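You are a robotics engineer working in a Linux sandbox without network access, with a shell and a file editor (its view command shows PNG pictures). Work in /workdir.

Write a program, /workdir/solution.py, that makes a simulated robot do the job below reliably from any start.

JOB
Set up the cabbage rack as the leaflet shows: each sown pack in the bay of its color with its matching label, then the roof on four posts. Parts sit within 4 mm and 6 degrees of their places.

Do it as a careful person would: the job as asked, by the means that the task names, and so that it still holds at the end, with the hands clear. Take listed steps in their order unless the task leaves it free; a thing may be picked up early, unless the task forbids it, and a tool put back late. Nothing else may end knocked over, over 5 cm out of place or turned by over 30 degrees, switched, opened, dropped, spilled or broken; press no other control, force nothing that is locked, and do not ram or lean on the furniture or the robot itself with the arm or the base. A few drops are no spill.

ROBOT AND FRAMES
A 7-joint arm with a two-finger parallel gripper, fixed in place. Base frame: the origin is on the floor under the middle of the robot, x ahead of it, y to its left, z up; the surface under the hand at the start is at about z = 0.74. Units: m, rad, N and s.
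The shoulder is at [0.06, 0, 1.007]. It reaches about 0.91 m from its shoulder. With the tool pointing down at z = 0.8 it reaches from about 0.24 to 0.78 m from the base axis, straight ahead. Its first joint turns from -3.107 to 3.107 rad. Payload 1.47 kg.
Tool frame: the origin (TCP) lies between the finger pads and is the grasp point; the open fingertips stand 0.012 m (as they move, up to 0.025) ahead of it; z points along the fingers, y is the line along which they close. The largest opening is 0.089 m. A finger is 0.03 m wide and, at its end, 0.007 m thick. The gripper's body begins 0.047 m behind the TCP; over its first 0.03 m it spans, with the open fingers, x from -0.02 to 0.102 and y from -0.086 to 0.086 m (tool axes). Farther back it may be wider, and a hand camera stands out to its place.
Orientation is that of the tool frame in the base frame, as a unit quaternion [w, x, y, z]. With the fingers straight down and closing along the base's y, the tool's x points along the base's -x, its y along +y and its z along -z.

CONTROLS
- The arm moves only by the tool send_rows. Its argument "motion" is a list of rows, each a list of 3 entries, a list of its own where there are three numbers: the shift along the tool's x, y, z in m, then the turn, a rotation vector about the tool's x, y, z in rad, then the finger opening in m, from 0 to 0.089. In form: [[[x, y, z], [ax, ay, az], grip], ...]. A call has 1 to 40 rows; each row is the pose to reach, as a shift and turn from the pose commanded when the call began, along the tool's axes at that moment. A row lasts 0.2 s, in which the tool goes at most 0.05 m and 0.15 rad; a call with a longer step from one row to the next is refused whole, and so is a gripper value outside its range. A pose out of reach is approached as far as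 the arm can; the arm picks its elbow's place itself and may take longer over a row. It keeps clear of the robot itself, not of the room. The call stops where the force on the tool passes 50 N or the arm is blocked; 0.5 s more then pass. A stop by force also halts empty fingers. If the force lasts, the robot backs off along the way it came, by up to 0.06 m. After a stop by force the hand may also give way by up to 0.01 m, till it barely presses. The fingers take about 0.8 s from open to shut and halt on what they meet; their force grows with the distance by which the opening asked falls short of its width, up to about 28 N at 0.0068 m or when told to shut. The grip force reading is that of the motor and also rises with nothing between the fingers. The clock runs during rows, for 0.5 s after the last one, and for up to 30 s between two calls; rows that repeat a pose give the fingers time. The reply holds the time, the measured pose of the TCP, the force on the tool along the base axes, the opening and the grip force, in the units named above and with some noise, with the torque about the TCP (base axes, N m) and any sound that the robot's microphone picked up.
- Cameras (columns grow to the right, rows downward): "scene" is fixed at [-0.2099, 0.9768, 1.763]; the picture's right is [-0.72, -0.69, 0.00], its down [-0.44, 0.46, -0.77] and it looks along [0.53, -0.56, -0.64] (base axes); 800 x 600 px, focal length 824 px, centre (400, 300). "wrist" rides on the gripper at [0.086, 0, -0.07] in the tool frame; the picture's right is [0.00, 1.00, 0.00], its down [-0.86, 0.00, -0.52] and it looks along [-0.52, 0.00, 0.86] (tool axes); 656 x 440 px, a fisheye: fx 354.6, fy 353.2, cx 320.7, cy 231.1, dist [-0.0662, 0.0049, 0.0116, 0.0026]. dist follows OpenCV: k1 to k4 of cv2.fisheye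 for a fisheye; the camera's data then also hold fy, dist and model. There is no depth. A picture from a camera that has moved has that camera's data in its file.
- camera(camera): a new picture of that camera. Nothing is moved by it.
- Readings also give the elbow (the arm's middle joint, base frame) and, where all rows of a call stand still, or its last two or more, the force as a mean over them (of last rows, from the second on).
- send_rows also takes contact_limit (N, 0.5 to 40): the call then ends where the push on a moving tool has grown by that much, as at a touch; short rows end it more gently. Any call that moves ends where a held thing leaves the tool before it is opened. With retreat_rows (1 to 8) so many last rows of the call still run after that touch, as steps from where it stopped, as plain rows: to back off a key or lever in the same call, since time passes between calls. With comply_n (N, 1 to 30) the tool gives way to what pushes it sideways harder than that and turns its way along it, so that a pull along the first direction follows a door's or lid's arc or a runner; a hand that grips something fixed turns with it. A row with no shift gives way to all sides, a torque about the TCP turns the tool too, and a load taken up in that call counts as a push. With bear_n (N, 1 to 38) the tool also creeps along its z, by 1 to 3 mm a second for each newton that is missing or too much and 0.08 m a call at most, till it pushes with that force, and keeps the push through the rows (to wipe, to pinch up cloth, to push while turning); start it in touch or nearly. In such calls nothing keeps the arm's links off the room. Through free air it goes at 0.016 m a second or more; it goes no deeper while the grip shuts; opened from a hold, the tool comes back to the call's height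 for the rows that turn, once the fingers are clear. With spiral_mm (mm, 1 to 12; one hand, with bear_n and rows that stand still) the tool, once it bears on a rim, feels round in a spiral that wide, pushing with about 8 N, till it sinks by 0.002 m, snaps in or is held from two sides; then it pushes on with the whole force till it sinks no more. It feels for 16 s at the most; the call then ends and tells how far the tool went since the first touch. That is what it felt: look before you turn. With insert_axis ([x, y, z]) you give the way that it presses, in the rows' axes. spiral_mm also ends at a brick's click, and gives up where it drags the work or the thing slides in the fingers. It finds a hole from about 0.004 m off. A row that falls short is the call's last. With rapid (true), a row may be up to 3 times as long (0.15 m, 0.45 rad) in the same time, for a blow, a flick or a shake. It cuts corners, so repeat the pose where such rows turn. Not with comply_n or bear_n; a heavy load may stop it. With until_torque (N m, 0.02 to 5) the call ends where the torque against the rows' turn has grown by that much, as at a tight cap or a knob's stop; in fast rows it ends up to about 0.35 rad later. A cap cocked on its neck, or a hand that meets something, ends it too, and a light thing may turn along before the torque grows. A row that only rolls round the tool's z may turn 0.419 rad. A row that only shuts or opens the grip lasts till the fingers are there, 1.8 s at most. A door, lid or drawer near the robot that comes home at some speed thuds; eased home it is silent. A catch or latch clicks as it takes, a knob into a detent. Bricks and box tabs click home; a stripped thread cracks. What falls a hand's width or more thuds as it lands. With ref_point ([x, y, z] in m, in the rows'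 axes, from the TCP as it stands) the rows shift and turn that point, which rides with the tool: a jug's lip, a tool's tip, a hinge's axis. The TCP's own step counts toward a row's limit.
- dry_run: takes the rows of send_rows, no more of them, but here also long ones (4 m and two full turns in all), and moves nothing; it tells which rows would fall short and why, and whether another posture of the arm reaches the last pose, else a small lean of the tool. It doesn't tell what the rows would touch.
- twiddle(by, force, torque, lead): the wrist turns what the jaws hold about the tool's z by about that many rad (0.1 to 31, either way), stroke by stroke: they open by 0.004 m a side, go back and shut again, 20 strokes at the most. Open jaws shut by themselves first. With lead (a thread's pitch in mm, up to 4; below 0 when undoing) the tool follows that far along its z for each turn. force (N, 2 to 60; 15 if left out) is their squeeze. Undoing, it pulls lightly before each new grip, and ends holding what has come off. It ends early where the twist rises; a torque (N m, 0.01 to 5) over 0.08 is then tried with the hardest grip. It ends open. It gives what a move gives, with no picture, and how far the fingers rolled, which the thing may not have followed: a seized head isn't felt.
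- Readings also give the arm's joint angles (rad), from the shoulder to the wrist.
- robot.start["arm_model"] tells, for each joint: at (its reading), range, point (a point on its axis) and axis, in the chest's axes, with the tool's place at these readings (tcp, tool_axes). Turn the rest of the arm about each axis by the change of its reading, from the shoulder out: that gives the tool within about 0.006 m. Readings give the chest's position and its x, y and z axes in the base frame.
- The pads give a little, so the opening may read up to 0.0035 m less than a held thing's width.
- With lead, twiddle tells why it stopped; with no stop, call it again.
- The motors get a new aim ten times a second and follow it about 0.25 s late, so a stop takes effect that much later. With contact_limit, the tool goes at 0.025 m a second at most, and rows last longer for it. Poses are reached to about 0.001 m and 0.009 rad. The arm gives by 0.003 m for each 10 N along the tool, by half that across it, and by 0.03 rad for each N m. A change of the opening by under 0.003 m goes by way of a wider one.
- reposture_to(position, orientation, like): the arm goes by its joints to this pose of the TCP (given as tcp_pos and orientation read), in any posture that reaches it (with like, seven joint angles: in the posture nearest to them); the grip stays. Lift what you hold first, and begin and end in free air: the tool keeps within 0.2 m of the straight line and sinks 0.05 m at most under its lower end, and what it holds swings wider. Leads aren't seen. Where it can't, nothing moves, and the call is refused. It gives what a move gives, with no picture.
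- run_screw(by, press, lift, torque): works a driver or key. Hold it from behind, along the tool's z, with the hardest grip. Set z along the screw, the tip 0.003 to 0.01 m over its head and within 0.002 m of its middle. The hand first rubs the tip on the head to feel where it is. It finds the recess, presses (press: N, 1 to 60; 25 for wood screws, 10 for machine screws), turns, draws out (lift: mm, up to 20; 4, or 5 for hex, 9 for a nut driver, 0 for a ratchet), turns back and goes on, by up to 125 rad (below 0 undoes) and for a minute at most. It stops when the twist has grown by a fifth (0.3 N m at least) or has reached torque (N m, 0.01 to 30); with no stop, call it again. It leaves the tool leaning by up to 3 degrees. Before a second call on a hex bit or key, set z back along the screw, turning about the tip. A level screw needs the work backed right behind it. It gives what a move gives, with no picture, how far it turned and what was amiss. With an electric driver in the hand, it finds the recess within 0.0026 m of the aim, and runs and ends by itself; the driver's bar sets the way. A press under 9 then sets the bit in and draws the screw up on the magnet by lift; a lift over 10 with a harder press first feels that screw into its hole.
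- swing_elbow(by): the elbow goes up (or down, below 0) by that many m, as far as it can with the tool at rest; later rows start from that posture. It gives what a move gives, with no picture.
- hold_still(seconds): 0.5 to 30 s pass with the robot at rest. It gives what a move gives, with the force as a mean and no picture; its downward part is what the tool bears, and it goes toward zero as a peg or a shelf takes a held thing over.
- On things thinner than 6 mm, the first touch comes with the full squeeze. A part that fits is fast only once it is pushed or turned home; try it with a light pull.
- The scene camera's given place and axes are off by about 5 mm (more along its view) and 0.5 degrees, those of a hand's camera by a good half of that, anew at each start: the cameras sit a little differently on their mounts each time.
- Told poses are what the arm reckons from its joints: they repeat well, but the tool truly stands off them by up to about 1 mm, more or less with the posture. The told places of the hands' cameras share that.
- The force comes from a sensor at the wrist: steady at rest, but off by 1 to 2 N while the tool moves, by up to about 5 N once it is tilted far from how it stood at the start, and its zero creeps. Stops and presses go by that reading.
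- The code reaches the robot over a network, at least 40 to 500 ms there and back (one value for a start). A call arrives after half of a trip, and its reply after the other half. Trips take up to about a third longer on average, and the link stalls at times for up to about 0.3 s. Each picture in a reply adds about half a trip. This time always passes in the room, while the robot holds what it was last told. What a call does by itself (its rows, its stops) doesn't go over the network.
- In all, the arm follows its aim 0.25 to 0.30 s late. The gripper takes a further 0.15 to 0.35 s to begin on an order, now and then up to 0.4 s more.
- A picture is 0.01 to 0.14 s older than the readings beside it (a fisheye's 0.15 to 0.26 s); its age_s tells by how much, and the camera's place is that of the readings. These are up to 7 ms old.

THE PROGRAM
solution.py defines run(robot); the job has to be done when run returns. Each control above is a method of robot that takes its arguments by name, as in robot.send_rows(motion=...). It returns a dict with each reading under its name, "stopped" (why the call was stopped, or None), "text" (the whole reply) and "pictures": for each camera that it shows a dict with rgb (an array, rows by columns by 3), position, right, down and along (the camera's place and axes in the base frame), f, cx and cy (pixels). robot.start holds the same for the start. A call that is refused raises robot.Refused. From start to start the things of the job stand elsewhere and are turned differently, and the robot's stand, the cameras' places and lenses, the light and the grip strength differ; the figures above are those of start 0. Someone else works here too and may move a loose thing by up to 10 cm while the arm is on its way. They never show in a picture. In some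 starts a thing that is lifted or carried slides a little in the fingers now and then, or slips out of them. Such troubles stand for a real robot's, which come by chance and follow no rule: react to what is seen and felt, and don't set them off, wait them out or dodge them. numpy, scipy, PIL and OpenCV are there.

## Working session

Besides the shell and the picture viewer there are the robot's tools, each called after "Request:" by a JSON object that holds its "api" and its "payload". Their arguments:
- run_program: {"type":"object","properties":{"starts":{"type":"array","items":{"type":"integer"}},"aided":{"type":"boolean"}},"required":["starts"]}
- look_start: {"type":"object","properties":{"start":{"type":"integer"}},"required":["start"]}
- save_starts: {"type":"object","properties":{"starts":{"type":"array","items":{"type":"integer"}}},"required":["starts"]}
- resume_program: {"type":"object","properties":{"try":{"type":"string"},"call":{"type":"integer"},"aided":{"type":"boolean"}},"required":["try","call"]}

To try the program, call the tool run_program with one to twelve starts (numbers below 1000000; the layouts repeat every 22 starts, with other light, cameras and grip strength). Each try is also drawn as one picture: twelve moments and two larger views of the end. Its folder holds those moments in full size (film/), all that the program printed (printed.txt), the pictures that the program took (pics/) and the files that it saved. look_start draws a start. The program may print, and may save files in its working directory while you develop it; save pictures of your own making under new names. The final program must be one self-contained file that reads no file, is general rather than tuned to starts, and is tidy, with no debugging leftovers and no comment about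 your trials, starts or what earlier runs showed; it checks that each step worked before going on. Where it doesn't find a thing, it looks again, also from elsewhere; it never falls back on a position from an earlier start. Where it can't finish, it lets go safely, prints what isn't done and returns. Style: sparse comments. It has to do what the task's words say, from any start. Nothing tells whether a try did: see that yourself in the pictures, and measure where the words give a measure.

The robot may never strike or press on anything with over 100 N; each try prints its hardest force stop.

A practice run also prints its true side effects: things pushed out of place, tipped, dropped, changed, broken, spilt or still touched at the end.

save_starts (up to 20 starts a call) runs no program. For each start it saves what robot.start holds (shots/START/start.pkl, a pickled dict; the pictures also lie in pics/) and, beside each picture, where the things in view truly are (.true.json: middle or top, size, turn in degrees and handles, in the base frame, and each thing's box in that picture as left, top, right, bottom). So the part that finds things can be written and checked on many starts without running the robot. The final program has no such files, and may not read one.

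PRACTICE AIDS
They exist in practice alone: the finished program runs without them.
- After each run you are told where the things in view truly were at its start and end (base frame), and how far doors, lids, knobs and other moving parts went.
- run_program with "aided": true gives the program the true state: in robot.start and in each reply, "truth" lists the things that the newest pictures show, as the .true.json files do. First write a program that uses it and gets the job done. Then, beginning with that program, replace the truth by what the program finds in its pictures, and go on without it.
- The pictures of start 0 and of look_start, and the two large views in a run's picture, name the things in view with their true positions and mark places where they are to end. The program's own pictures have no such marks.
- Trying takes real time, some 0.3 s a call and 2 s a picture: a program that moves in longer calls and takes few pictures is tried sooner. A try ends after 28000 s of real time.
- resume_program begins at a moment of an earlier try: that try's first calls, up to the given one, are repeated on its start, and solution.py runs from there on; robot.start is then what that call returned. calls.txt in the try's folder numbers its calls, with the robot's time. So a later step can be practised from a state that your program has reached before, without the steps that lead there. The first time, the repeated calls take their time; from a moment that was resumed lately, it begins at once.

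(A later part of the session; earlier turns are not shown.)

```bash
cd /workdir && cat src/p3_job.py
```

```text
# ---------------------------------------------------------------- the bench

Hold = collections.namedtuple('Hold', 'name pose grip')
NOTHING = np.zeros((0, 3))


def proven(name, quality, score, least=0.72):
    """Whether enough of a thing's edges and of its colours were found; plenty of the one makes up for the other."""
    return (quality > 0.5 and score > min(least, 1.5 - quality)) or (name in ('rack', 'roof') and quality > 0.3 and score > 0.85)


class Bench:
    """What is known of the things on the bench, and the looks and moves that keep clear of them."""

    def __init__(self, robot):
        self.robot, self.arm = robot, Arm(robot)
        self.grey, self.fix, self.ground = None, np.zeros(6), None
        self.at, self.bays, self.lost, self.fallen = {}, {}, {}, set()
        self.held, self.misses = None, 0
        self.on = {name: (block, Pose([x, 0, BLOCK_FLOOR]))
                   for block, names, seats in (('post block', POSTS, POST_SEATS), ('label block', LABELS, LABEL_SEATS))
                   for name, x in zip(names, seats)}

    def riders(self, name):
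        direct = [rider for rider, (carrier, _) in self.on.items() if carrier == name]
        return direct + [further for rider in direct for further in self.riders(rider)]

    def place(self, name, pose):
        """Notes a thing's pose, and with it that of all that it carries."""
        self.at[name] = pose
        if name in self.on:
            self.on[name] = self.on[name][0], self.at[self.on[name][0]].inverse() @ pose
        for rider, (carrier, where) in list(self.on.items()):
            if carrier == name:
                self.place(rider, pose @ where)

    def forget(self, name):
        self.on.pop(name, None)
        self.fallen.discard(name)
        return self.at.pop(name)

    def holes(self):
        """Which post stands in which hole of the rack."""
        return {post: np.hypot(*(HOLES - self.on[post][1].p[:2]).T).argmin() for post in self.riders('rack') if post in POSTS}

    def model(self, name, laden=True):
        riders = self.riders(name)
        if name == 'post block':
            return post_block_model([POSTS.index(post) for post in riders])
        if name == 'label block':
            return label_block_model()
        if name == 'rack':
            packs = [pack for pack in PACKS if pack in riders]
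            model = rack_model([self.bays[pack] for pack in packs], self.holes().values())
            for pack in packs if laden else ():
                model.include(pack_model(colour_of(pack)), self.on[pack][1], 0.25)
        elif name in PACKS + LABELS:
            model = (pack_model if name in PACKS else label_model)(colour_of(name))
        else:
            model = roof_model() if name == 'roof' else post_model()
        if name in ['rack'] + self.riders('rack') and name != 'roof':
            model.solids = [(self.at[name].inverse() @ self.at[rider], SIZES[kind(rider)]) for rider in self.riders('rack')]
        return model

    def obstacles(self, without=None):
        shapes = [pose(SHAPES[kind(name)]) for name, pose in self.at.items() if name != without]
        return np.asfortranarray(np.vstack([NOTHING] + shapes), np.float32)

    def room(self, pose, obstacles):
        least = clearance(pose, self.arm.gap, obstacles)
        if self.held:
            least = min(least, load_clearance(self.held.name, pose @ self.held.pose, obstacles, SAG[kind(self.held.name)]))
        return least

    @property
    def load(self):
        return self.arm.pose @ self.held.pose

    def travel(self, goal):
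        """Takes the hand and its load to a pose by the lowest way that is clear."""
        arm, obstacles = self.arm, self.obstacles()
        start = arm.aim
        ends = [self.room(pose, obstacles) for pose in (start, goal)]
        high, best = max(start.p[2], goal.p[2]), None
        for height, inward in [(None, 0)] + [(high + up, inward) for up in (0, 0.03, 0.06, 0.1, 0.15, 0.22) for inward in (0, 0.08)]:
            goals = [goal]
            if height is not None:
                over = [within_reach(pose.shifted((height - pose.p[2]) * UP), min(0.01, spare_reach(pose))) for pose in (start, goal)]
                drawn = [within_reach(pose.shifted(-inward * heading_vector(azimuth(pose.p)))) for pose in over]
                goals = [over[0], *(drawn if inward else []), over[1], goal]
            poses = arm.route(goals, 0.015, 0.12)
            merit = min(spare_reach(pose) for pose in poses) - min(0.004, spare_reach(start), spare_reach(goal)) + 1e-4
            for pose in poses:
                if best is not None and merit < best[0]:
                    break
                wanted = min(0.012, *[end - 0.001 + 0.15 * np.hypot(*(pose.p - at.p)[:2]) for end, at in zip(ends, (start, goal))])
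                merit = min(merit, self.room(pose, obstacles) - wanted)
            if best is None or merit > best[0]:
                best = merit, goals
            if merit >= 0:
                break
        if best[0] < 0: note('   tight way', best[0], ends, goal.p)  # DEV
        if best[0] < -0.008 or ends[1] < 0.001:
            raise Setback('no clear way')
        arm.move(*best[1])

    def go_up(self):
        """Takes the hand up into free air; there a wrist or an elbow that has wound up is set right."""
        arm, side = self.arm, azimuth(self.arm.aim.p)
        high = Pose(SHOULDER + 0.5 * heading_vector(side) + 0.13 * UP, tool(side))
        if arm.wound_up:
            with contextlib.suppress(Setback):
                self.travel(within_reach(Pose(high.p, arm.aim.R)))
            return arm.unwind()
        self.travel(high)

    def limber_up(self):
        if self.arm.wound_up and (self.misses or not self.held):
            self.go_up()

    def look(self):
        picture = self.robot.camera(camera='wrist')['pictures']['wrist']
        return View(picture, self.grey, self.fix, self.arm.pose, self.arm.gap)

    def without_load(self, view):
        if self.held:
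            view.cover(self.load(SHAPES[kind(self.held.name)]))
        return view

    def look_at(self, point, height, back=0.0, heading=None):
        """A picture of a point from about `height` above it and `back` before it, or as near to that as can be."""
        heading = azimuth(point) if heading is None else heading
        self.limber_up()
        obstacles, options = self.obstacles(), []
        for further, higher, off in itertools.product(span(-0.24, 0.28, 0.04), (0, 0.04, 0.1, -0.04, 0.16), (0, -10, -20, 10)):
            eye = point + (height + higher) * UP - (back + further) * heading_vector(heading)
            R = tool(heading, np.arctan2(back + further, height + higher) + (24 + off) * DEG)
            options.append((abs(further) + max(higher, -2 * higher) + 0.002 * abs(off), Pose(eye - R @ CAMERA_AT, R)))
        for _, pose in sorted(options, key=lambda option: option[0]):
            if spare_reach(pose) > 0.015 and comfortable(pose, bend=WELL_BENT) and self.room(pose, obstacles) > 0.02:
                self.travel(pose)
                return self.without_load(self.look())
        raise Setback('no place to look from')

    def taken(self, name):
        others = ['rack', 'roof'] + (['post block', 'label block'] if 'block' in name else [])
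        return [(self.at[other], SIZES[other]) for other in others if other in self.at and other != name and other not in self.on]

    def spot(self, name, view, centre, within):
        """Searches a picture for a thing that stands on the bench; gives the best pose and a score, over 1 if sure."""
        model = self.model(name)
        pose, score = search(view, model, centre, within, taken=self.taken(name))
        pose, quality = fit([view], model, pose)
        sure = score > 0.5 and proven(name, quality, agreement(view, model, pose))
        return self.facing(name, pose), sure + 0.6 * score + 0.3 * quality

    def facing(self, name, pose):
        """Of the two ways that a two-sided thing can be read, the one known before, else that of the rack."""
        like = self.at.get(name, self.at.get('rack'))
        if name in PACKS or name == 'rack' or like is None or pose.R[:, 0] @ like.R[:, 0] >= 0:
            return pose
        return pose @ Pose(np.zeros(3), turn(np.pi * UP))

    def measure(self, name, view):
        """Updates a thing's pose from a picture, also if it has been moved; tells whether it was seen."""
        model, known = self.model(name), self.at[name]
        near, _ = search(view, model, known.p, 0.03, known.yaw + np.arange(-12, 13, 3) * DEG)
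        fits = [fit([view], model, start) for start in (known, near)]
        scores = [(quality, agreement(view, model, pose)) for pose, quality in fits]
        best = int(sum(scores[1]) > sum(scores[0]) + 0.03)
        pose, (quality, score) = fits[best][0], scores[best]
        note('   measure', name, best, quality, score, (pose.p - known.p) * 1000, wrap(pose.yaw - known.yaw) / DEG, off_truth(name, pose))  # DEV
        least = 0.72 if name in PACKS else 0.25 if self.held and self.held.name == 'roof' else 0.55
        if not proven(name, quality, score, least) or pose.distance(known) > 0.006:
            pose, score = self.spot(name, view, known.p, 0.16)
            note('   searched', name, score, (pose.p - known.p) * 1000)  # DEV
            if score < 1:
                return False
        if name == 'rack':
            # The packs have play in their bays, so the rack's own edges decide.
            own, quality = fit([view], self.model(name, laden=False), pose, reach=0.004)
            note('   own edges', quality, (own.p - pose.p) * 1000, off_truth(name, own))  # DEV
            pose = own if quality > 0.6 else pose
        self.place(name, pose)
        return True

    def glance(self, view, but=None):
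        """Measures anew all that stands loose and is well in sight."""
        for name in STANDING:
            if name in self.at and name != but and name not in self.on and name not in self.fallen:
                top = self.at[name](outline(*np.array(SIZES[kind(name)][:2]) / 2, SIZES[kind(name)][2], 0.02))
                if view.sees(top).all() and np.linalg.norm(top - view.camera.p, axis=1).max() < 0.45:
                    self.measure(name, view)

    def sweeps(self):
        middle = azimuth(self.at['rack'].p if 'rack' in self.at else self.arm.pose.p)
        return [(middle + side * DEG, 0.42) for side in (0, 38, -34, 20, -20, 60, -55, 85, -80) if abs(middle + side * DEG) < 1.7]

    def look_out(self, heading, out):
        """A picture from high up, and the place on the bench that it is aimed at."""
        self.travel(Pose(SHOULDER + out * heading_vector(heading) + 0.1 * UP, tool(heading, 40 * DEG)))
        return self.without_load(self.look()), SHOULDER + (out + 0.13) * heading_vector(heading)

    def survey(self, names):
        """Sweeps the bench from above till the named things are found; gives the picture that shows each best."""
        found = {name: (0.0, None, None) for name in names}
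        sweeps, followed = self.sweeps(), set()
        for count in range(len(sweeps) + len(names)):
            doubtful = [name for name in names if found[name][0] < (1.65 if count < 5 else 1)]
            hints = [name for name in doubtful if name not in followed and count >= 3]
            if hints:
                followed.add(hints[0])
                heading, out = azimuth(found[hints[0]][1].p), np.clip(radius(found[hints[0]][1].p) - 0.15, 0.42, 0.66)
            elif doubtful and sweeps:
                heading, out = sweeps.pop(0)
            else:
                break
            view, centre = self.look_out(heading, out)
            for name in names:
                pose, score = self.spot(name, view, centre, 0.42)
                if score > found[name][0]:
                    found[name] = score, pose, view
                    if score > 1:
                        self.place(name, pose)
            note('survey', heading / DEG, out, *['%s %.2f' % (n[:3], f[0]) for n, f in found.items()])  # DEV
        missing = [name for name in names if found[name][0] < 1]
        if missing:
            raise Setback('not found: ' + ', '.join(missing))
        return {name: found[name][2] for name in names}

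    def locate(self, name, height=0.26):
        """Looks at a thing from close by; if it is not there, from higher up and then all over the bench."""
        for rise in (0, 0.14, None):
            if rise is None:
                self.survey([name])
            view = self.look_at(self.at[name].p + 0.04 * UP, height + (rise or 0))
            if self.measure(name, view):
                return view
        raise Setback(name + ' not found')

    def for_finding(self, name, view, decoys=()):
        """The view, told of all else that is known to be in it."""
        tags = self.at['rack'](lattice(span(-0.145, 0.145, 0.005), (-0.078, -0.07, -0.062), (0.028, 0.036, 0.044)))
        things = [(points, (0, 0)) for points in (tags, *decoys)]
        for other, pose in self.at.items():
            alike = np.array([colour_of(other) == colour_of(name) or {other, name} <= set(POSTS), kind(other) == kind(name)])
            if other != name:
                things.append((pose(SHAPES[kind(other)]), 0.5 * ~alike * (other != 'leaflet')))
        view.expect(things)
        return view

    def on_ground(self, points):
        """Whether points lie over the part of the bench that things stood on at first."""
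        return all(cv2.pointPolygonTest(self.ground, tuple(map(float, point[:2])), False) >= 0 for point in points)

    def tag(self, bay):
        return self.at['rack'](lattice((bay - 2) * BAY_PITCH + span(-0.018, 0.018, 0.006), -0.068, RACK_SIZE[2]))

    def hunt(self, name, guesses):
        """The pose of a part that has got away, and whether it has fallen; looks near where it was last, then all over."""
        hint, height = np.r_[self.lost[name](centre_of(name))[:2], TABLE], 0.36 if name in POSTS + ['roof'] else 0.27
        self.arm.set_grip(OPEN)
        decoys, seat, best = [], guesses[0], (0.2, None)

        def find(views, centre, within):
            views, relief = [self.for_finding(name, view, decoys) for view in views], relief_of(self.obstacles(), self.ground)
            pose, likeness = find_anyhow(name, views, centre, within, relief, [self.lost[name], *guesses])
            note('   hunted' if len(views) > 1 else '   hunt', name, likeness, pose(centre_of(name)), pose.R[2], off_truth(name, pose))  # DEV
            return pose, likeness

        for sweep in [None] + self.sweeps()[:7]:
            view, centre = self.look_out(*sweep) if sweep else (self.look_at(hint, height + 0.08), hint)
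            within = 0.36 if sweep else 0.25
            if name in STANDING:
                pose, score = self.spot(name, view, centre, within)
                if score > 1:
                    return pose, False
            pose, likeness = find([view], centre, within)
            if likeness > 0.22:
                centre, guesses = np.r_[pose(centre_of(name))[:2], min(pose(centre_of(name))[2], TABLE + 0.05)], [pose, *guesses]
                aside = 0.09 * heading_vector(azimuth(centre) + np.pi / 2)
                views = [self.look_at(centre + k * aside, height, back, azimuth(centre)) for k, back in ((-1, -0.03), (0, 0.11), (1, -0.03))]
                for view in views:
                    self.glance(view)
                pose, likeness = find(views, centre, 0.12)
                if likeness > (0.18 if pose.distance(seat) < 0.004 else 0.35):
                    return pose, True
                best = max(best, (likeness, pose), key=lambda found: found[0])
                decoys.append(guesses.pop(0)(SHAPES[kind(name)]))
        if best[1] is None:
            raise Setback('the %s is not to be found' % name)
        return best[1], True

    def get_to_know(self):
        """Finds everything, and the hand camera's true place on its mount."""
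        arm = self.arm
        self.grey = bench_grey(self.robot.start['pictures']['wrist']['rgb'])
        first = View(self.robot.start['pictures']['wrist'], self.grey, self.fix, arm.pose, arm.gap)
        pose, score = self.spot('rack', first, arm.pose.p, 0.5)
        arm.move(within_reach(Pose([*arm.pose.p[:2], 1.1], arm.aim.R)))
        if score < 1:
            self.survey(['rack'])
        else:
            self.at['rack'] = pose
        views = self.survey(STANDING)
        rack = self.at['rack']
        view = self.look_at(rack([0, 0.04, 0.04]), 0.4)
        if not self.measure('rack', view):
            view = self.locate('rack', 0.4)
        self.at['leaflet'] = find_leaflet(view, self.at['rack'])
        self.calibrate(view)
        for name in STANDING[1:]:
            views[name].correct(self.fix)
            pose, score = self.spot(name, views[name], self.at[name].p, 0.04)
            if score > 1:
                self.place(name, pose)
        self.ground = cv2.convexHull(np.vstack([self.at[name](SHAPES[kind(name)])[:, :2] for name in STANDING]).astype(np.float32))

    def calibrate(self, overview):
        rack, model, views = self.at['rack'], self.model('rack'), [overview]
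        back = rack.yaw + np.pi / 2
        for heading, lean, height in ((90, 0, 0.25), (0, 0, 0.17), (-90, 0, 0.25), (0, 30, 0.17)):
            self.travel(within_reach(Pose(rack([0, -0.03, height]), tool(back + heading * DEG, lean * DEG)), 0.03))
            views.append(self.look())
        fixes = {reach: np.zeros(6) for reach in (0.008, 0.012, 0.018)}
        fits = [(*fit(views, model, rack, reach=reach, fix=fix), fix) for reach, fix in fixes.items()]
        pose, quality, fix = max(fits, key=lambda found: found[1])
        for view in views:
            view.correct(fix)
        note('calibrated', fix * 1000, quality, off_truth('rack', pose))  # DEV
        if quality < 0.55:
            raise Setback('the pictures of the rack do not agree')
        self.fix, self.at['rack'] = fix, pose
        self.bays = match_colours([overview, views[-1]], [self.tag(bay) for bay in range(5)], PACKS)


def match_colours(views, places, names):
    """Which of the places, each a set of points, shows the colour of which part."""
    shares = np.nan_to_num([[[view.share(colour_of(name), points) for points in places] for name in names] for view in views]).max(axis=0)
    rows = range(len(names))
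    order = max(itertools.permutations(rows), key=lambda order: shares[rows, order].sum())
    note('   colours', order, shares[rows, order])  # DEV
    if shares[rows, order].min() < 0.06:
        raise Setback('the colours could not be told')
    return dict(zip(names, order))
```

```bash
cd /workdir && cat src/p3z_plan.py
```

```text
# ---------------------------------------------------------------- grasps

# A grip: the lines along which the fingers may close, the width there, the opening asked for, and places for the pads.
Grip = collections.namedtuple('Grip', 'axes width squeeze points')
GRIPS = {'pack': [Grip((X, -X), 0.042, 0.0, lattice(0, (0, -0.02, 0.02, -0.034, 0.034, -0.046, 0.046), 0.045)),
                  Grip((UP, -UP), 0.058, 0.0, lattice(0, (-0.0205, 0.0205, -0.046, 0.046), 0.029))],
         'label': [Grip((Y, -Y), 0.002, 0.0, lattice(0, 0, (0.062, 0.075, 0.088, 0.04, 0.02))),
                   Grip((X, -X), 0.022, 0.016, lattice(0, 0, (0.08, 0.088, 0.07, 0.055, 0.04, 0.025)))],
         'post': [Grip(circle(1, 0, 24), 0.016, 0.0, lattice(0, 0, (0.152, 0.166, 0.135, 0.115, 0.09, 0.06, 0.177, 0.035, 0.012)))],
         'roof': [Grip((X, -X), 0.02, 0.0, lattice(0, (0, -0.03, 0.03), 0.0265))]}

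# A socket: its depth, how near to its floor counts as in, the turns that fit, how far before it the part waits,
# and the forces that stop the part at the rim and further down.
Socket = collections.namedtuple('Socket', 'depth home turns before rim touch')
SOCKETS = {'pack': Socket(0.03, 0.022, (0,), 0.0, 4, 5), 'label': Socket(0.036, 0.028, (0, 180), 0.043, 4, 3),
           'post': Socket(0.03, 0.022, range(0, 360, 15), 0.022, 12, 8), 'roof': Socket(0.021, 0.005, (0, 180), 0.0, 4, 6)}
Grasp = collections.namedtuple('Grasp', 'name hand grip width touch askew')
LET_GO = collections.defaultdict(float, label=0.015, post=0.006)
HOVER, LIFT, PAD, OVER_FLOOR = 0.026, 0.046, 0.012, 0.005


def backed(hand, by):
    return hand.shifted(-by * hand.R[:, 2])


def lean_of(R):
    return np.arctan2(R[2, 0], -R[2, 2])


def held_blind(name, inhand):
    """Whether the hand's camera sees only a bare wall of a held pack, which tells nothing of its pose."""
    return name in PACKS and inhand.local(CAMERA_AT)[2] < PACK_SIZE[2] + 0.015


def grasps(name, pose, up, seating):
    """Grasps on a part, best first, that leave the hand above it when its direction `up` is turned upward."""
    what, options = kind(name), []
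    surface, righting = pose(SHAPES[what]), turn_between(pose.R @ up, UP)
    liked = 16 * DEG if what == 'post' else 0
    for grip in GRIPS[what]:
        places = [((y / 0.012) ** 2 or 1.5 * k, pose((x, y, z))) for k, (x, y, z) in enumerate(grip.points)]
        slants = range(-42, 43, 6) if what == 'pack' and not seating else (0,)
        for axis in (pose.R @ axis for axis in grip.axes if abs(axis @ up) < 0.6 and abs(pose.R[2] @ axis) < 0.75):
            level = [unit(axis * (1, 1, 0))] if what == 'label' and not seating and abs(axis[2]) > 0.1 else []
            for y, lean, slant in itertools.product([axis] + level, range(-68, 69, 4), slants):
                down = unit(y * y[2] - UP)
                R = np.array([np.cross(y, down), y, down]).T @ turn(lean * DEG * Y) @ turn(slant * DEG * X)
                later, askew = righting @ R, round(np.arccos(min(1, R[:, 1] @ axis)) / DEG)
                if max(R[2, 2], later[2, 2]) < -0.37:
                    twist = abs(wrap(heading_of(R[:, 0]) - azimuth(pose.p)))
                    cost = 0.15 * np.hypot(lean_of(R) - liked, lean_of(later) - liked) + 0.04 * twist + 0.3 * abs(y[2])
                    cost += 0.5 * max(0, -lean_of(later)) * (what == 'label' and pose.tilt > 1)
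                    options += [(cost / DEG + askew + worse, R, grip, point, askew) for worse, point in places]
    for _, R, grip, point, askew in sorted(options, key=lambda option: option[0]):
        tip, width = fingertip(grip.width), grip.width
        hand = Pose(point - (tip - PAD) * R[:, 2], R)
        if spare_reach(hand) < -0.01:
            continue
        points = hand.local(surface)
        if askew:
            between = points[(abs(points[:, 0]) < 0.016) & (points[:, 2] < tip), 1]
            hand, width = hand.shifted((between.max() + between.min()) / 2 * R[:, 1]), np.ptp(between)
            grip = grip._replace(squeeze=grip.squeeze * width / grip.width)
        floor = surface[np.hypot(*(surface - point)[:, :2].T) < 0.03, 2].min()
        if seating and what == 'pack' and pose.tilt < 20 * DEG:
            floor += SOCKETS[what].depth - 0.002
        floor += 0.0095 * (what == 'roof')
        rise = floor + OVER_FLOOR - hand(lattice((-0.016, 0.016), 0, tip))[:, 2].min()
        # Fingertips that stand flat on the bench ride up over a label; their corners catch it.
        if width < OPEN - 0.008 and (what != 'label' or rise < 0.006 or abs(lean_of(R)) > 10 * DEG):
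            yield Grasp(name, hand.shifted(max(rise, 0) * UP), grip, width, rise > 0 and name in LABELS + POSTS, askew > 0)


def access(hand, width, obstacles, surface=NOTHING):
    """The room that there is to come to a grasp or to leave it, and the opening for that."""
    best = (-1.0, OPEN)
    for play in (0.024, 0.017, 0.011, 0.0055) if clearance(hand, width, obstacles) > 0.0015 else ():
        opening = min(OPEN, width + play)
        if play / 2 > best[0] and clearance(hand, opening, surface) > 0.001:
            rooms = [clearance(backed(hand, by), opening, obstacles) for by in (0, 0.02, 0.045, 0.075)]
            best = max(best, (min((opening - width) / 2, *rooms), opening))
    return best


def standoff(hand, surface):
    """How far back the hand is well clear of a part."""
    return next((by for by in np.arange(0.04, 0.11, 0.01) if clearance(backed(hand, by), 0.0, surface) > 0.018), 0.11)


def resting(name, inhand, up, point, heading):
    """The pose in which a held part rests on the bench at a point, with the hand turned to a heading."""
    R = turn_between(up, UP)
    R = turn((heading - tool_angles(R @ inhand.R.T)[0]) * UP) @ R
    return on_bench(name, Pose(point - R @ centre_of(name), R))


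def nearest_rests(ups, upward):
    return sorted((up for up in ups if up @ upward > -0.3), key=lambda up: -up @ upward)[:2]


class Planner(Bench):
    """Chooses how to take a part and where to bring it: stage 0 is its seat, the others are the groups of RESTS."""

    def __init__(self, robot):
        super().__init__(robot)
        self.failed = []

    def seat(self, name):
        """What carries a part in the end, and the part's pose there."""
        if name in LABELS:
            carrier, where = colour_of(name) + ' pack', [0, SLOT_Y, SLOT_FLOOR]
        elif name in PACKS:
            carrier, where = 'rack', [(self.bays[name] - 2) * BAY_PITCH, 0, RACK_FLOOR]
        elif name in POSTS:
            holes = self.holes()
            carrier, where = 'rack', [*HOLES[holes[name] if name in holes else min({0, 1, 2, 3} - set(holes.values()))], RACK_FLOOR]
        else:
            carrier, where = 'rack', [0, 0, RACK_FLOOR + POST_SHAFT]
        return carrier, self.at[carrier] @ Pose(where)

    def way_in(self, name, inhand, width, obstacles, like):
        """The seat, turned to suit a hand that now has the pose `like`, if the hand can bring the part there."""
        if held_blind(name, inhand):
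            return None
        socket, seat = SOCKETS[kind(name)], self.seat(name)[1]
        now = wrist_twist(like)

        def effort(turned):
            twist = wrist_twist(turned @ inhand.inverse())
            return abs(twist) + 0.5 * abs(twist - now) + (name in LABELS) * turned.angle(seat)

        for seat in sorted((Pose(seat.p, seat.R @ turn(angle * DEG * UP)) for angle in socket.turns), key=effort)[:11]:
            hand = seat @ inhand.inverse()
            over = hand.shifted((socket.depth + HOVER) * UP)
            twist = np.pi if hand.R[:, 2] @ heading_vector(azimuth(hand.p)) > 0.55 else 2.3
            if (comfortable(hand, twist) and comfortable(over, twist) and clearance(over, width, obstacles) > 0.008
                    and access(hand, width, obstacles)[0] > 0):
                return seat

    def can_take(self, grasp, pose, obstacles, room):
        """The opening for a grasp, if the hand can get there and lift the part."""
        hand = grasp.hand
        if (comfortable(hand) and comfortable(hand.shifted(LIFT * UP)) and comfortable(backed(hand, 0.07))
                and not any(hand.distance(other) < 0.012 and hand.angle(other) < 10 * DEG for other in self.failed)):
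            left, opening = access(hand, grasp.width, obstacles, pose(SHAPES[kind(grasp.name)]))
            if left > room and clearance(hand.shifted(LIFT / 2 * UP), grasp.width, obstacles) > 0.001:
                return opening

    def plan(self, name, pose, stage, room, seconds=2.5):
        """The best grasp from which a part at that pose can be brought to a stage."""
        obstacles = self.obstacles(name)
        for up in nearest_rests(RESTS[kind(name)][stage - 1], pose.R[2]) if stage else [UP]:
            for grasp in timely(grasps(name, pose, up, stage == 0), seconds):
                inhand = grasp.hand.inverse() @ pose
                if not comfortable(grasp.hand, bend=WELL_BENT if room > 0.003 else -1.0) or clearance(grasp.hand, grasp.width, NOTHING) < room:
                    continue
                if stage:
                    hand = resting(name, inhand, up, SHOULDER + 0.55 * X, np.pi / 3) @ inhand.inverse()
                    if not comfortable(hand) or clearance(hand, grasp.width, NOTHING) < 0.004 - LET_GO[kind(name)]:
                        continue
                if self.can_take(grasp, pose, obstacles, room) and (stage or self.way_in(name, inhand, grasp.width, obstacles, grasp.hand)):
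                    return grasp

    def choose(self, names):
        """The grasp on one of the parts that brings it farthest."""
        for stage, room, name in itertools.product(range(4), (0.004, 0.002), names):
            grasp = stage <= len(RESTS[kind(name)]) and self.plan(name, self.at[name], stage, room)
            if grasp:
                note('   plan', name, stage, room, self.at[name].local(grasp.hand.p) * 1000, tool_angles(grasp.hand.R) / DEG, grasp.width, grasp.touch)  # DEV
                return grasp

    def free_place(self):
        """Where to set the held part down, in a way that lets the next grasp bring it farther if there is one."""
        name, inhand, _ = self.held
        obstacles, here, shape = self.obstacles(), self.load.p, SHAPES[kind(name)][::7]
        around = cKDTree(obstacles[:, :2])
        points = [SHOULDER + r * heading_vector(side * DEG) for r in (0.4, 0.46, 0.52, 0.58, 0.64) for side in range(-80, 81, 5)]
        options = [(point, twist) for point in points if self.on_ground([point]) and around.query(point[:2])[0] > 0.035
                   for twist in range(-165, 166, 15)]
        options.sort(key=lambda option: np.hypot(*(option[0] - here)[:2]) + 0.001 * abs(option[1]))
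        for stage, ups in enumerate(RESTS[kind(name)] + [[self.load.R[2]]], 1):
            for up, (room, foresee) in itertools.product(nearest_rests(ups, -inhand.R[2])[:1], ((0.03, True), (0.012, True), (0.012, False))):
                misses = collections.Counter()
                for point, twist in timely(options, 12):
                    if misses[twist] > 1:
                        continue
                    place = resting(name, inhand, up, point, azimuth(point) + twist * DEG)
                    short = max(0, -0.002 - clearance(place @ inhand.inverse(), self.arm.gap, NOTHING))
                    hand = (place @ inhand.inverse()).shifted((0.004 + short) * UP)
                    if short > LET_GO[kind(name)]:
                        break
                    ways = hand, hand.shifted(HOVER * UP), backed(hand, 0.06)
                    if (all(comfortable(at, bend=WELL_BENT if room > 0.02 else -1.0) for at in ways)
                            and around.query(place(shape)[:, :2])[0].min() > room and self.on_ground(place(shape[::5]))
                            and access(hand, self.arm.gap, obstacles)[0] > 0.002):
                        if not foresee or any(self.plan(name, place, earlier, 0.004, 0.6) for earlier in range(min(stage, len(RESTS[kind(name)])))):
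                            note('   free place', stage, room, foresee, twist, place.p)  # DEV
                            return place
                        misses[twist] += 1
        raise Setback('no free place for the ' + name)

    def apart(self, name, other):
        return box_distance(self.at[other], corners_of(SIZES[kind(other)])[None], self.at[name](SHAPES[kind(name)]))

    def ways_out(self, name):
        """Shifts that would bring a part into the open, best first, each with how far under its top to push it."""
        pose, obstacles = self.at[name], self.obstacles(name)
        surface = pose(SHAPES[kind(name)])
        walls = cKDTree(obstacles[obstacles[:, 2] > surface[:, 2].min() + 0.005, :2])

        def freedom(by):
            return np.minimum(walls.query((surface[::5] + by)[:, :2])[0], 0.04).mean()

        def depth(by):
            return min(box_distance(self.at[other], corners_of(SIZES[kind(other)])[None], surface + by) for other in STANDING
                       if other != name and other in self.at)

        def merit(by):
            hemmed = min(0, *(freedom(share * by) - min(freedom(0), 0.03) for share in (0.25, 0.5, 0.75)))
            jammed = min(0, *(depth(share * by) - min(depth(0), 0) + 0.003 for share in (0.25, 0.5, 1)))
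            remote = max(0, abs(radius(pose(centre_of(name)) + by) - 0.52) - 0.12)
            return freedom(by) + 5 * hemmed + 20 * jammed - 0.3 * remote - 0.08 * np.linalg.norm(by)

        far = self.apart(name, 'roof') > 0.01
        shifts = sorted([*circle(0.045, 0, 12), *circle(0.11, 0, 12 * far)], key=lambda by: -merit(by))[:4]
        ways = list(itertools.product(shifts, (0.03, 0.011, 0)))
        if name in POSTS:
            # A post rolls out from under a finger.
            ways.sort(key=lambda way: not way[1])
        if name in PACKS and 25 * DEG < pose.tilt < 70 * DEG and abs(pose.R[2, 0]) > abs(pose.R[2, 1]):
            # A pack that is wedged in a bay comes out over the wall that it leans on.
            ways.insert(0, (0.028 * unit(pose.R[:, 2] * (1, 1, 0)), 0))
        return ways

    def plan_nudge(self, name):
        """The hand's pose with shut fingers behind a part or else on top of it, whether it is on top, and the shift."""
        pose, obstacles = self.at[name], self.obstacles(name)
        surface = pose(SHAPES[kind(name)])
        lengthwise = (surface - pose(centre_of(name))) @ pose.R[:, np.argmax(SIZES[kind(name)])]
        alongs = (0, 0.04, -0.04, 0.07, -0.07, 0.092, -0.092) if name in POSTS else (0, 0.02, -0.02, 0.04, -0.04)
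        for (by, depth), along in itertools.product(self.ways_out(name), alongs):
            section = surface[abs(lengthwise - along) < 0.005]
            top = section[:, 2].max()
            point = np.r_[section[section[:, 2] > top - 0.004, :2].mean(axis=0), top - depth]
            if depth and point[2] < section[:, 2].min() + 0.004:
                continue
            for lean, roll, twist in itertools.product((0, 20, 40), (0, 15, -15), (0, 30, -30, 60, -60, 90, -90)):
                R = tool(azimuth(point) + twist * DEG, lean * DEG, roll * DEG)
                hands = (Pose(point - R @ (-0.014 * np.sign(lean), 0, fingertip(0)) - back * unit(by), R) for back in span(0, 0.1, 0.006))
                hand = next((hand for hand in hands if not depth or min(
                    clearance(hand.shifted(up * UP), 0.0, surface) for up in (0.001, 0.015)) > 0.004), None)
                if hand and not any(hand.distance(other) < 0.012 for other in self.failed):
                    way = (hand.shifted(shift + 0.006 * (not depth) * UP) for shift in (0 * by, by / 2, by, 0.04 * UP))
                    if all(comfortable(at) and clearance(at, 0.0, obstacles) > 0.003 for at in way):
                        return hand, not depth, by
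        raise Setback('the %s cannot be got at' % name)
```

```bash
cd /workdir && cat src/p4_steps.py
```

```text
# ---------------------------------------------------------------- the job

# How far a part may have slid in the fingers, along and about the tool's axes.
SLIDE = np.array([0.008, 0.0004, 0.012, 0.01, 0.25, 0.01])
PECKS = [(0, 0), (1, 0), (-1, 0), (0, 1), (0, -1), (2, 0), (-2, 0)]
PATIENCE, MOST_STEPS, MOST_THINKING = 48, 160, 1500


def sits_in(name, pose, seat):
    centre = centre_of(name)
    turned = min(pose.angle(Pose(seat.p, seat.R @ turn(angle * DEG * UP))) for angle in SOCKETS[kind(name)].turns)
    off, tilt = {'label': (0.007, 14 * DEG), 'post': (0.005, 9 * DEG)}.get(kind(name), (0.005, 5 * DEG))
    return np.linalg.norm(pose(centre) - seat(centre)) < off and turned < tilt


class Job(Planner):
    def __init__(self, robot):
        super().__init__(robot)
        self.done, self.prepared, self.roof_moves = set(), set(), 0
        self.doubts, self.shown, self.last_shown, self.upset, self.aside = 0, False, None, False, False
        self.origin = None, None

    # ---- taking

    def confirm(self, name, view):
        """Updates the pose of a part that is about to be taken; tells whether it was seen."""
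        if name in self.fallen:
            pose, likeness = find_near(name, [self.for_finding(name, view)], self.at[name], 0.002 * LEVEL_WAY)
            note('   confirm', name, likeness, (pose.p - self.at[name].p) * 1000, off_truth(name, pose))  # DEV
            if likeness > 0.3:
                self.at[name] = pose
            return likeness > 0.3
        return self.measure(self.on[name][0] if name in self.on else name, view)

    def lose(self, name):
        self.done.discard(name)
        self.lost[name] = self.forget(name)

    def pick(self, names):
        arm, fallen = self.arm, [name for name in names if name in self.fallen]
        # Taking other packs first makes room for a fallen one, unless that is in their way.
        urgent = any(name not in PACKS or (abs(self.at['rack'].local(self.at[name].p)[:2]) < (0.25, 0.14)).all() for name in fallen)
        grasp = self.choose(fallen) or self.choose([name for name in names if name not in fallen and not urgent])
        name = (fallen or names)[0]
        if grasp is None and name != 'roof' and self.apart(name, 'roof') < 0.02 and self.roof_moves < 3:
            grasp = self.plan('roof', self.at['roof'], 1, 0.002)
        if grasp is None and self.at[name].p[2] > TABLE + 0.15:
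            self.lose(name)
            raise Setback('the %s cannot be got at' % name)
        if grasp is None:
            return self.nudge(name)
        name, before = grasp.name, self.at[grasp.name]
        back = standoff(grasp.hand, before(SHAPES[kind(name)]))
        arm.set_grip(self.can_take(grasp, before, self.obstacles(name), 0.001))
        self.failed.append(grasp.hand)
        self.travel(backed(grasp.hand, back))
        self.failed.pop()
        view = self.look()
        if not self.confirm(name, view):
            return self.locate(self.on[name][0], 0.36) if name in self.on else self.lose(name)
        self.glance(view, self.on[name][0] if name in self.on else name)
        pose = self.at[name]
        grasp = grasp._replace(hand=pose @ before.inverse() @ grasp.hand)
        opening = self.can_take(grasp, pose, self.obstacles(name), 0.001)
        if opening and pose.distance(before) < 0.01 and pose.angle(before) < 8 * DEG:
            arm.set_grip(opening)
            arm.move(backed(grasp.hand, back - 0.012))
            self.take(grasp)

    def take(self, grasp):
        arm, name, pose, opening = self.arm, grasp.name, self.at[grasp.name], self.arm.grip
        away = arm.aim
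        if arm.feel(grasp.hand.p - arm.aim.p, 5) and not (grasp.touch and arm.pose.distance(grasp.hand) < 0.005):
            trouble = 'the fingers met something on the way to the ' + name
        elif name in STANDING and name not in self.fallen and not (
                self.measure(name, self.look()) and self.at[name].distance(pose) < 0.005 and self.at[name].angle(pose) < 5 * DEG):
            trouble = 'the %s is not where it was' % name
        else:
            if grasp.touch:
                arm.set_grip(min(opening, grasp.width + 0.012))
                arm.feel(-(OVER_FLOOR + 0.004) * UP, 3, 0.0015)
            arm.set_grip(grasp.grip.squeeze)
            note('   gripped', name, arm.gap, arm.force, (arm.pose.p - grasp.hand.p) * 1000)  # DEV
            trouble = None if self.holds(grasp.grip) and arm.gap < 1.5 * grasp.width + 0.002 else 'the fingers missed the ' + name
        if trouble:
            self.failed.append(grasp.hand)
            arm.set_grip(opening)
            arm.move(away, step=0.012)
            if name in self.fallen:
                self.lose(name)
            raise Setback(trouble)
        rise = LIFT if name in self.on or name in self.fallen else 0.03
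        self.origin = self.on.get(name, (None,))[0], pose
        self.held = Hold(name, self.between_pads(arm.pose.inverse() @ self.forget(name), grasp.grip), grasp.grip)
        self.misses, self.doubts, self.shown, self.upset = 0, 0, False, False
        self.aside = (grasp.askew and name in LABELS) or (name == 'roof' and len(self.done) < len(PARTS) - 1)
        sabotage(self)  # DEV
        arm.shift(rise * UP, 0.009)

    @staticmethod
    def between_pads(pose, grip):
        """A part's pose in the hand once the pads have squared it and brought it to their middle."""
        axis = max((pose.R @ axis for axis in grip.axes), key=lambda axis: axis @ Y)
        pad = (fingertip(grip.width) - PAD) * UP
        pose = Pose(pad, turn_between(axis, Y)) @ pose.shifted(-pad)
        return pose.shifted(-pose(grip.points[0])[1] * Y)

    def holds(self, grip):
        return self.arm.gap > max(0.4 * grip.width, grip.squeeze + 0.0012)

    def check_hold(self):
        name, inhand, grip = self.held
        if not self.holds(grip):
            raise Setback('the %s has left the fingers' % name)
        slid = POST_SHAFT - inhand.local([0, 0, fingertip(0)])[2]
        if name in POSTS and self.arm.gap < 0.8 * grip.width and slid > 0.012:
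            self.held = Hold(name, inhand @ Pose(-(slid + 0.004) * UP), grip)
            raise Setback('the %s has slid down to its tenon' % name)

    def nudge(self, name):
        """Pushes or draws a part that the fingers cannot get round into the open."""
        arm, before = self.arm, self.at[name]
        hand, on_top, by = self.plan_nudge(name)
        note('   nudge', name, hand.p, tool_angles(hand.R) / DEG, on_top, by)  # DEV
        self.failed.append(hand)
        arm.set_grip(0.0)
        self.travel(hand.shifted(0.04 * UP))
        if self.confirm(name, self.look()) and self.at[name].distance(before) < 0.01:
            touched = arm.feel(-(0.04 + 0.01 * on_top) * UP, 3, 0.003)
            if touched == on_top and arm.pose.p[2] < hand.p[2] + 0.01:
                self.at[name] = self.at[name].shifted(by)
                if on_top:
                    arm.follow(4 * [arm.aim] + arm.route([arm.aim.shifted(by)], 0.006), bear_n=12, insert_axis=(-UP @ arm.aim.R).tolist())
                else:
                    arm.feel(by + 0.006 * unit(by), 7, 0.004)
                arm.follow(arm.route([arm.aim.shifted(0.025 * UP - 0.008 * unit(by))], 0.008))
                arm.settle()
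            arm.shift(0.03 * UP)
        self.lose(name)

    # ---- the part in the hand

    def hand_for(self, pose):
        return pose @ self.held.pose.inverse()

    def note_load(self, pose):
        self.held = self.held._replace(pose=self.arm.pose.inverse() @ pose)

    def slid(self, views, spread=SLIDE):
        hand = self.arm.pose
        return find_near(self.held.name, views, self.load, spread, hand.R, self.load.local(hand([0, 0, PAD])))[0]

    def see_load(self):
        """Measures how the load sits in the fingers; gives the picture with it blanked out, or None if that took a trip."""
        self.check_hold()
        name, view, load = self.held.name, self.look(), self.load
        if held_blind(name, self.held.pose):
            pose, sure = load, True
        elif name in STANDING:
            pose, sure = self.fit_load(view)
        elif name in POSTS:
            pose, quality = fit([view], post_model(), load, np.array([0.001, 0.001, 0.001, 0.05, 0.05, 1e-5]), 0.008, load.local(self.arm.pose.p))
            sure = quality > 0.3 and pose.distance(load) < (0.008 if self.shown else 0.004)
            note('   held post', quality, (pose.p - load.p) * 1000, off_truth(name, pose))  # DEV
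        elif abs(self.held.pose.R[1, 1]) > 0.5:
            # A label that is held by its faces shows only its edge: that tells whether it has slid, but not how.
            pose, sure = load, abs(label_end(view, name, load, self.arm.pose.p)) < 0.0055
            note('   held label', label_end(view, name, load, self.arm.pose.p) * 1000, off_truth(name, load))  # DEV
        else:
            pose, sure = self.fit_label(view)
        if sure:
            self.note_load(pose)
        elif self.doubts < 3:
            return self.show_load()
        return self.without_load(view)

    def fit_load(self, view):
        """The pose of a held pack or roof by its edges, and whether that is sure."""
        name, load = self.held.name, self.load
        model, pivot = self.model(name), load.local(self.arm.pose.p)
        starts = [load]
        for _ in range(2):
            fits = [fit([view], model, start, LOOSE, pivot=pivot) for start in starts]
            quality, score, pose = max(((q, agreement(view, model, pose), pose) for pose, q in fits), key=lambda f: f[0] + f[1])
            note('   held', name, quality, score, load.local(pose.p) * 1000, turn_vector(load.R.T @ pose.R) / DEG, off_truth(name, pose))  # DEV
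            if quality > 0.65 and score > 0.8 and len(starts) == 1:
                break
            found = self.slid([view], SLIDE + (0, 0.003, 0, 0.12, 0, 0.12))
            starts = [pose, found] + ([found @ Pose(np.zeros(3), turn(np.pi * UP))] if name in PACKS else [])
        return pose, quality > 0.5 and score > 0.6

    def fit_label(self, view):
        """The same for a label that is held by its edges."""
        load = self.load
        model, pivot = self.model(self.held.name), load.local(self.arm.pose([0, 0, 0.025]))
        fits = [fit([view], model, start, np.array([0.001, 0.001, 0.003, 0.1, 0.02, 0.03]), 0.004, pivot) for start in (load, self.slid([view]))]
        pose, quality = max(fits, key=lambda f: f[1])
        note('   held label by edges', [f[1] for f in fits], (pose.p - load.p) * 1000, pose.tilt / DEG, off_truth(self.held.name, load), off_truth(self.held.name, pose))  # DEV
        return pose, quality > 0.45

    def scene_view(self, grey=None, fix=np.zeros(6)):
        picture = self.robot.camera(camera='scene')['pictures']['scene']
        grey = bench_grey(picture['rgb']) if grey is None else grey
        return View(picture, grey, fix, self.arm.pose, self.arm.gap), grey

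    def show_load(self):
        """Holds the load side on to the scene camera, which sees what the hand's camera cannot tell."""
        name, rack, model = self.held.name, self.at['rack'], self.model('rack')
        self.doubts += 1
        before, grey = self.scene_view()
        side, obstacles, options = heading_of(before.camera.p - rack.p), self.obstacles(), []
        lean = lean_of(turn_between(self.load.R[:, 2], UP) @ self.arm.pose.R)
        skin = Skin(name, 900, np.zeros(3))
        material = skin.patches[0][0]
        for x, y, z, sign in itertools.product(span(-0.3, 0.3, 0.1), (-0.25, -0.18, -0.1), (0.1, 0.17), (-1, 1)):
            hand = Pose(rack([x, y, z]), tool(side + sign * np.pi / 2, np.clip(lean, -0.5, 0.5)))
            hand = hand.shifted(-hand.R @ self.held.pose.p)
            load = hand @ self.held.pose
            behind = before.share(material, load(3 * SHAPES[kind(name)] - 2 * centre_of(name)))
            if comfortable(hand, 2.6) and self.room(hand, obstacles) > 0.025 and not np.isnan(behind):
                hidden = max(hidden_by_arm(hand, load.p, before.camera.p), -0.03)
                tried = self.doubts > 1 and hand.distance(self.last_shown) < 0.15
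                risk = tried + 1.5 * (not self.on_ground([load.p]))
                options.append((10 * hidden + 2 * behind + risk + hand.distance(self.arm.pose), len(options), hand))
        if not options:
            raise Setback('no place to show the ' + name)
        self.last_shown = min(options)[-1]
        self.travel(self.last_shown)
        self.check_hold()
        scene, _ = self.scene_view(grey)
        scene.expected[..., 1] = 1 - cv2.dilate(before.material(material), np.ones((3, 3)))
        seen, _ = search(before, model, rack.p, 0.04, rack.yaw + np.arange(-2, 3) * DEG)
        fix = np.r_[0, 0, 0, turn_vector(turn_between(unit(before.told.local(seen.p)), unit(before.told.local(rack.p))))]
        quality = fit([before, scene], model, rack, np.full(6, 1e-4), 0.008, fix=fix)[1]
        pose = self.slid([scene] if name in POSTS else [self.look(), scene], 1.3 * SLIDE)
        likeness = skin.likeness([scene], pose)
        note('   shown', quality, fix * 1000, likeness, self.load.local(pose.p) * 1000, turn_vector(self.arm.pose.R.T @ pose.R @ self.load.R.T @ self.arm.pose.R) / DEG, off_truth(name, self.load), off_truth(name, pose))  # DEV
        if quality > 0.3 and likeness > 0.3:
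            self.note_load(pose)
            self.shown = True

    # ---- placing

    def bring(self, pose):
        """Carries the load to a pose; it comes from above, as it may have slid on the way."""
        hand = self.hand_for(pose)
        self.travel(within_reach(hand.shifted((SAG[kind(self.held.name)] - SAG['pack']) * UP), min(0.004, spare_reach(hand))))
        self.check_hold()
        if self.arm.aim.distance(hand) > 0.005:
            self.arm.move(hand)

    def carry(self):
        self.check_hold()
        name, inhand, _ = self.held
        if self.upset:
            self.upset = False
            return self.see_load() if name in STANDING else self.show_load()
        seat = self.misses < 3 and not self.aside and self.way_in(name, inhand, self.arm.gap, self.obstacles(), self.arm.aim)
        self.put_in(name, seat) if seat else self.put_down(name)

    def lower(self, to, stages):
        """Lowers the load through (height over `to`, force, step) till it touches; gives that height, or None."""
        for height, limit, step in stages:
            if self.arm.feel((to.p[2] + height - self.load.p[2]) * UP, limit, step):
                self.check_hold()
                note('   lowered', (self.load.p - to.p) * 1000, self.arm.force, self.arm.gap)  # DEV
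                return self.load.p[2] - to.p[2]
        note('   no touch')  # DEV

    def release(self, pose):
        arm, name = self.arm, self.held.name
        opening = access(arm.pose.shifted(0.003 * UP), arm.gap, self.obstacles())
        arm.set_grip(opening[1] if opening[0] > 0 else arm.gap + 0.0055)
        self.held = None
        self.at[name] = pose
        with contextlib.suppress(Setback):
            arm.move(backed(arm.aim, standoff(arm.pose, pose(SHAPES[kind(name)]))), step=0.012)

    def put_down(self, name):
        if name in PACKS and self.see_load() is None:
            return
        place = self.free_place()
        self.bring(place.shifted(HOVER * UP))
        view = self.see_load() if name in STANDING else self.without_load(self.look())
        if view is None or self.load.angle(place) > 5 * DEG:
            return
        self.glance(view)
        if box_distance(place, corners_of(SIZES[kind(name)])[None], self.obstacles()) < 0.006:
            return
        self.arm.move(self.hand_for(place.shifted(0.02 * UP)))
        self.lower(place, ((0.006, 3, 0.005), (-0.025, 3, 0.0012)))
        self.release(place)
        if name not in STANDING or place.tilt > DEG:
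            self.fallen.add(name)
        if not self.confirm(name, self.look()):
            self.lose(name)
        if name == 'roof':
            self.roof_moves += 1
            self.prepared.discard(name)
            for other in self.fallen - {name}:
                self.lose(other)

    def put_in(self, name, seat):
        arm, socket = self.arm, SOCKETS[kind(name)]
        carrier, before = self.seat(name)
        self.bring(seat.shifted((socket.depth + HOVER) * UP - socket.before * before.R[:, 1]))
        expected, view = self.load, self.see_load()
        if view is None:
            return
        if not self.measure('rack', view) and (name, 'rack') not in self.prepared:
            self.prepared.add((name, 'rack'))
            return self.relocate_rack()
        if name in LABELS:
            self.place(carrier, self.check_seated(carrier, view) or self.at[carrier])
        seat = self.seat(name)[1] @ before.inverse() @ seat
        if seat.distance(before) > 0.01 or self.load.distance(expected) > 0.01 or self.load.angle(seat) > 6 * DEG:
            return
        arm.move(self.hand_for(seat.shifted((socket.depth + HOVER - 0.008) * UP)))
        stages = ((socket.depth + 0.005, 4, 0.005), (socket.depth - 0.009, socket.rim, 0.0015), (0.006, socket.touch, 0.005), (-0.012, socket.touch, 0.0012))
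        ahead = heading_vector(tool_angles(arm.aim.R)[0])
        for along, across in np.roll(PECKS, -self.misses * (name == 'roof'), axis=0):
            by = (seat.p - self.load.p) * (1, 1, 0) + 0.0022 * (along * ahead + across * np.cross(UP, ahead))
            if np.linalg.norm(by) > 0.0005:
                arm.shift(by)
            height = self.lower(seat, stages)
            if height is not None and height < socket.home:
                self.release(seat)
                self.mount(name, carrier, seat)
                return self.verify(name, [self.look()] if name in STANDING else [])
            if height is None or abs(height - socket.depth) > 0.005 or (name in LABELS and not self.shown):
                break
            arm.shift((socket.depth + 0.005 - height) * UP)
        self.misses += 1
        arm.shift((seat.p[2] + socket.depth + HOVER - self.load.p[2]).clip(0.015) * UP, 0.008)
        if name != 'roof':
            self.prepared.discard((name, 'rack'))
            self.relocate_rack() if name in PACKS or self.misses > 1 else self.show_load()

    def relocate_rack(self):
        """Looks for the rack again; the roof has to be set aside for that, as it fills the picture."""
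        if self.held.name == 'roof':
            self.aside = True
        else:
            self.locate('rack', 0.42)

    # ---- checking

    def mount(self, name, carrier, pose):
        self.on[name] = carrier, self.at[carrier].inverse() @ pose
        self.place(name, pose)
        self.fallen.discard(name)
        if carrier == self.seat(name)[0]:
            self.done.add(name)

    def check_seated(self, name, view):
        """The pose of a part if a picture shows it in its seat, or in its block."""
        seat = self.seat(name)[1] if name in self.done else self.at[name]
        if name in POSTS:
            pose, quality = find_near(name, [self.for_finding(name, view)], self.at[name], np.array([0.0015] * 3 + [0.03] * 3))
        else:
            pose, quality = fit([view], self.model(name), self.at[name], LOOSE / 3, 0.005, (1 + (name in STANDING)) * centre_of(name))
        note('   seated', name, quality, seat.local(pose(centre_of(name)) - centre_of(name)) * 1000, pose.tilt / DEG, sits_in(name, pose, seat), off_truth(name, pose))  # DEV
        return pose if quality > (0.3 if name in POSTS else 0.5) and sits_in(name, pose, seat) else None

    def facing_side(self, name):
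        pose = self.at[name]
        return min(pose.yaw + np.pi / 2, pose.yaw - np.pi / 2, key=lambda heading: abs(wrap(heading - azimuth(pose.p))))

    def verify(self, name, views):
        """Makes sure that a part is where it is thought to sit, by the given pictures or by new ones from two sides."""
        base = 'rack' if name in self.done else self.on[name][0]
        point, height, backs = self.at[name](1.4 * centre_of(name)), 0.19, (-0.11, 0.11)
        if name not in PACKS + LABELS:
            point, height, backs = self.at[base].p + 0.1 * UP, 0.28, (0.0, 0.14)
        closer = (self.look_at(point, height, back, self.facing_side(base)) for back in backs)
        if not any(self.check_seated(name, view) for view in itertools.chain(views, closer)):
            self.lose(name)

    def find_again(self, name):
        """A part that was lost over its seat or its block may have dropped in; else it is hunted for."""
        last, sockets = self.lost[name], [self.seat(name)]
        if self.origin[0] == kind(name) + ' block':
            sockets.append(self.origin)
        for (carrier, seat), near in zip(sockets, (0.025, 0.1)):
            if last.distance(seat) > 0.001 and np.hypot(*(last.p - seat.p)[:2]) < near:
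                del self.lost[name]
                self.mount(name, carrier, seat)
                return self.verify(name, [])
        self.at[name], fallen = self.hunt(name, [sockets[0][1], self.origin[1] or last])
        del self.lost[name]
        if sits_in(name, self.at[name], sockets[0][1]):
            self.mount(name, *sockets[0])
        elif fallen:
            self.fallen.add(name)

    def read_labels(self):
        """Finds out which label stands where in their block."""
        for _ in range(3):
            block = self.at['label block']
            view = self.look_at(block.p + 0.06 * UP, 0.2, -0.09, self.facing_side('label block'))
            if not self.measure('label block', view):
                self.locate('label block')
            elif self.at['label block'].distance(block) < 0.02:
                break
        block = self.at['label block']
        faces = [block(lattice(x + span(-0.012, 0.012, 0.001), 0, span(0.04, 0.108, 0.002))) for x in LABEL_SEATS]
        for name, k in match_colours([view], faces, LABELS).items():
            self.place(name, block @ Pose([LABEL_SEATS[k], 0, BLOCK_FLOOR]))

    def inspect(self):
        """Looks over all that is set up, before the roof hides it."""
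        views = [self.locate('rack', 0.4)]
        views.append(self.look_at(self.at['rack'].p + 0.06 * UP, 0.3, 0.16, self.at['rack'].yaw + np.pi / 2))
        for name in PARTS[:-1]:
            self.verify(name, views[::1 if name in PACKS else -1])

    def prepare(self, what):
        {'label': self.read_labels, 'post': lambda: self.locate('post block', 0.36), 'roof': self.inspect}[what]()
        self.prepared.add(what)

    def next_step(self):
        if self.ground is None:
            return self.get_to_know,
        if self.held:
            return self.carry,
        if self.lost:
            return self.find_again, next(iter(self.lost))
        left = [name for name in PARTS if name not in self.done]
        if left and left[0] not in PACKS and kind(left[0]) not in self.prepared:
            return self.prepare, kind(left[0])
        if left:
            alike = [name for name in left if kind(name) == kind(left[0])]
            return self.pick, sorted(alike, key=lambda name: radius(self.at[name].p))

    def recover(self):
        """After a setback: notes what has left the fingers, and gets clear of whatever the hand touches."""
        arm = self.arm
        arm.settle()
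        if self.held and not self.holds(self.held.grip):
            note('LOST', self.held.name, self.load.p)  # DEV
            self.lost[self.held.name], self.held = self.load, None
        elif self.held:
            self.misses, self.upset = self.misses + 1, True
        clear = within_reach(arm.pose.shifted(0.04 * UP))
        for _ in range(2):
            if arm.pose.p[2] < min(1.05, clear.p[2] - 0.01):
                arm.follow(arm.route([clear], 0.012))
        if self.ground is not None:
            self.glance(self.without_load(self.look()))

    def complete(self):
        """Works till all is done or nothing helps any more; gives the last trouble."""
        most, strain, trouble = 0, 0, None
        for _ in timely(range(MOST_STEPS), MOST_THINKING):
            if not self.next_step() or strain >= PATIENCE:
                break
            step, *what = self.next_step()
            checkpoint(self, step.__name__, *what)  # DEV
            try:
                self.limber_up()
                step(*what)
            except Exception as caught:
                note('SETBACK', caught) if isinstance(caught, (Setback, self.robot.Refused)) else note('CRASH', repr(caught), [(f.name, f.lineno) for f in traceback.extract_tb(caught.__traceback__)])  # DEV
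                strain, trouble = strain + (12 if step == self.find_again else 3), caught
                with contextlib.suppress(Setback, self.robot.Refused):
                    self.recover()
            most, strain = max(most, len(self.done)), 0 if len(self.done) > most else strain + 1
        return trouble

    def withdraw(self):
        """Sets down what is still held and takes the hand away."""
        arm = self.arm
        for attempt in range(6):
            try:
                if not self.held:
                    return self.go_up()
                if attempt < 3:
                    self.put_down(self.held.name)
                elif arm.feel((TABLE - arm.pose.p[2]) * UP, 4) and self.load(SHAPES[kind(self.held.name)])[:, 2].min() < TABLE + 0.08:
                    self.release(self.load)
            except (Setback, self.robot.Refused):
                self.recover()


def run(robot):
    job = Job(robot)
    restore(job)  # DEV
    trouble = job.complete()
    job.withdraw()
    left = [name for name in PARTS if name not in job.done]
    print('Not done: %s (%s).' % (', '.join(left), trouble) if left else 'The cabbage rack is set up.')
```

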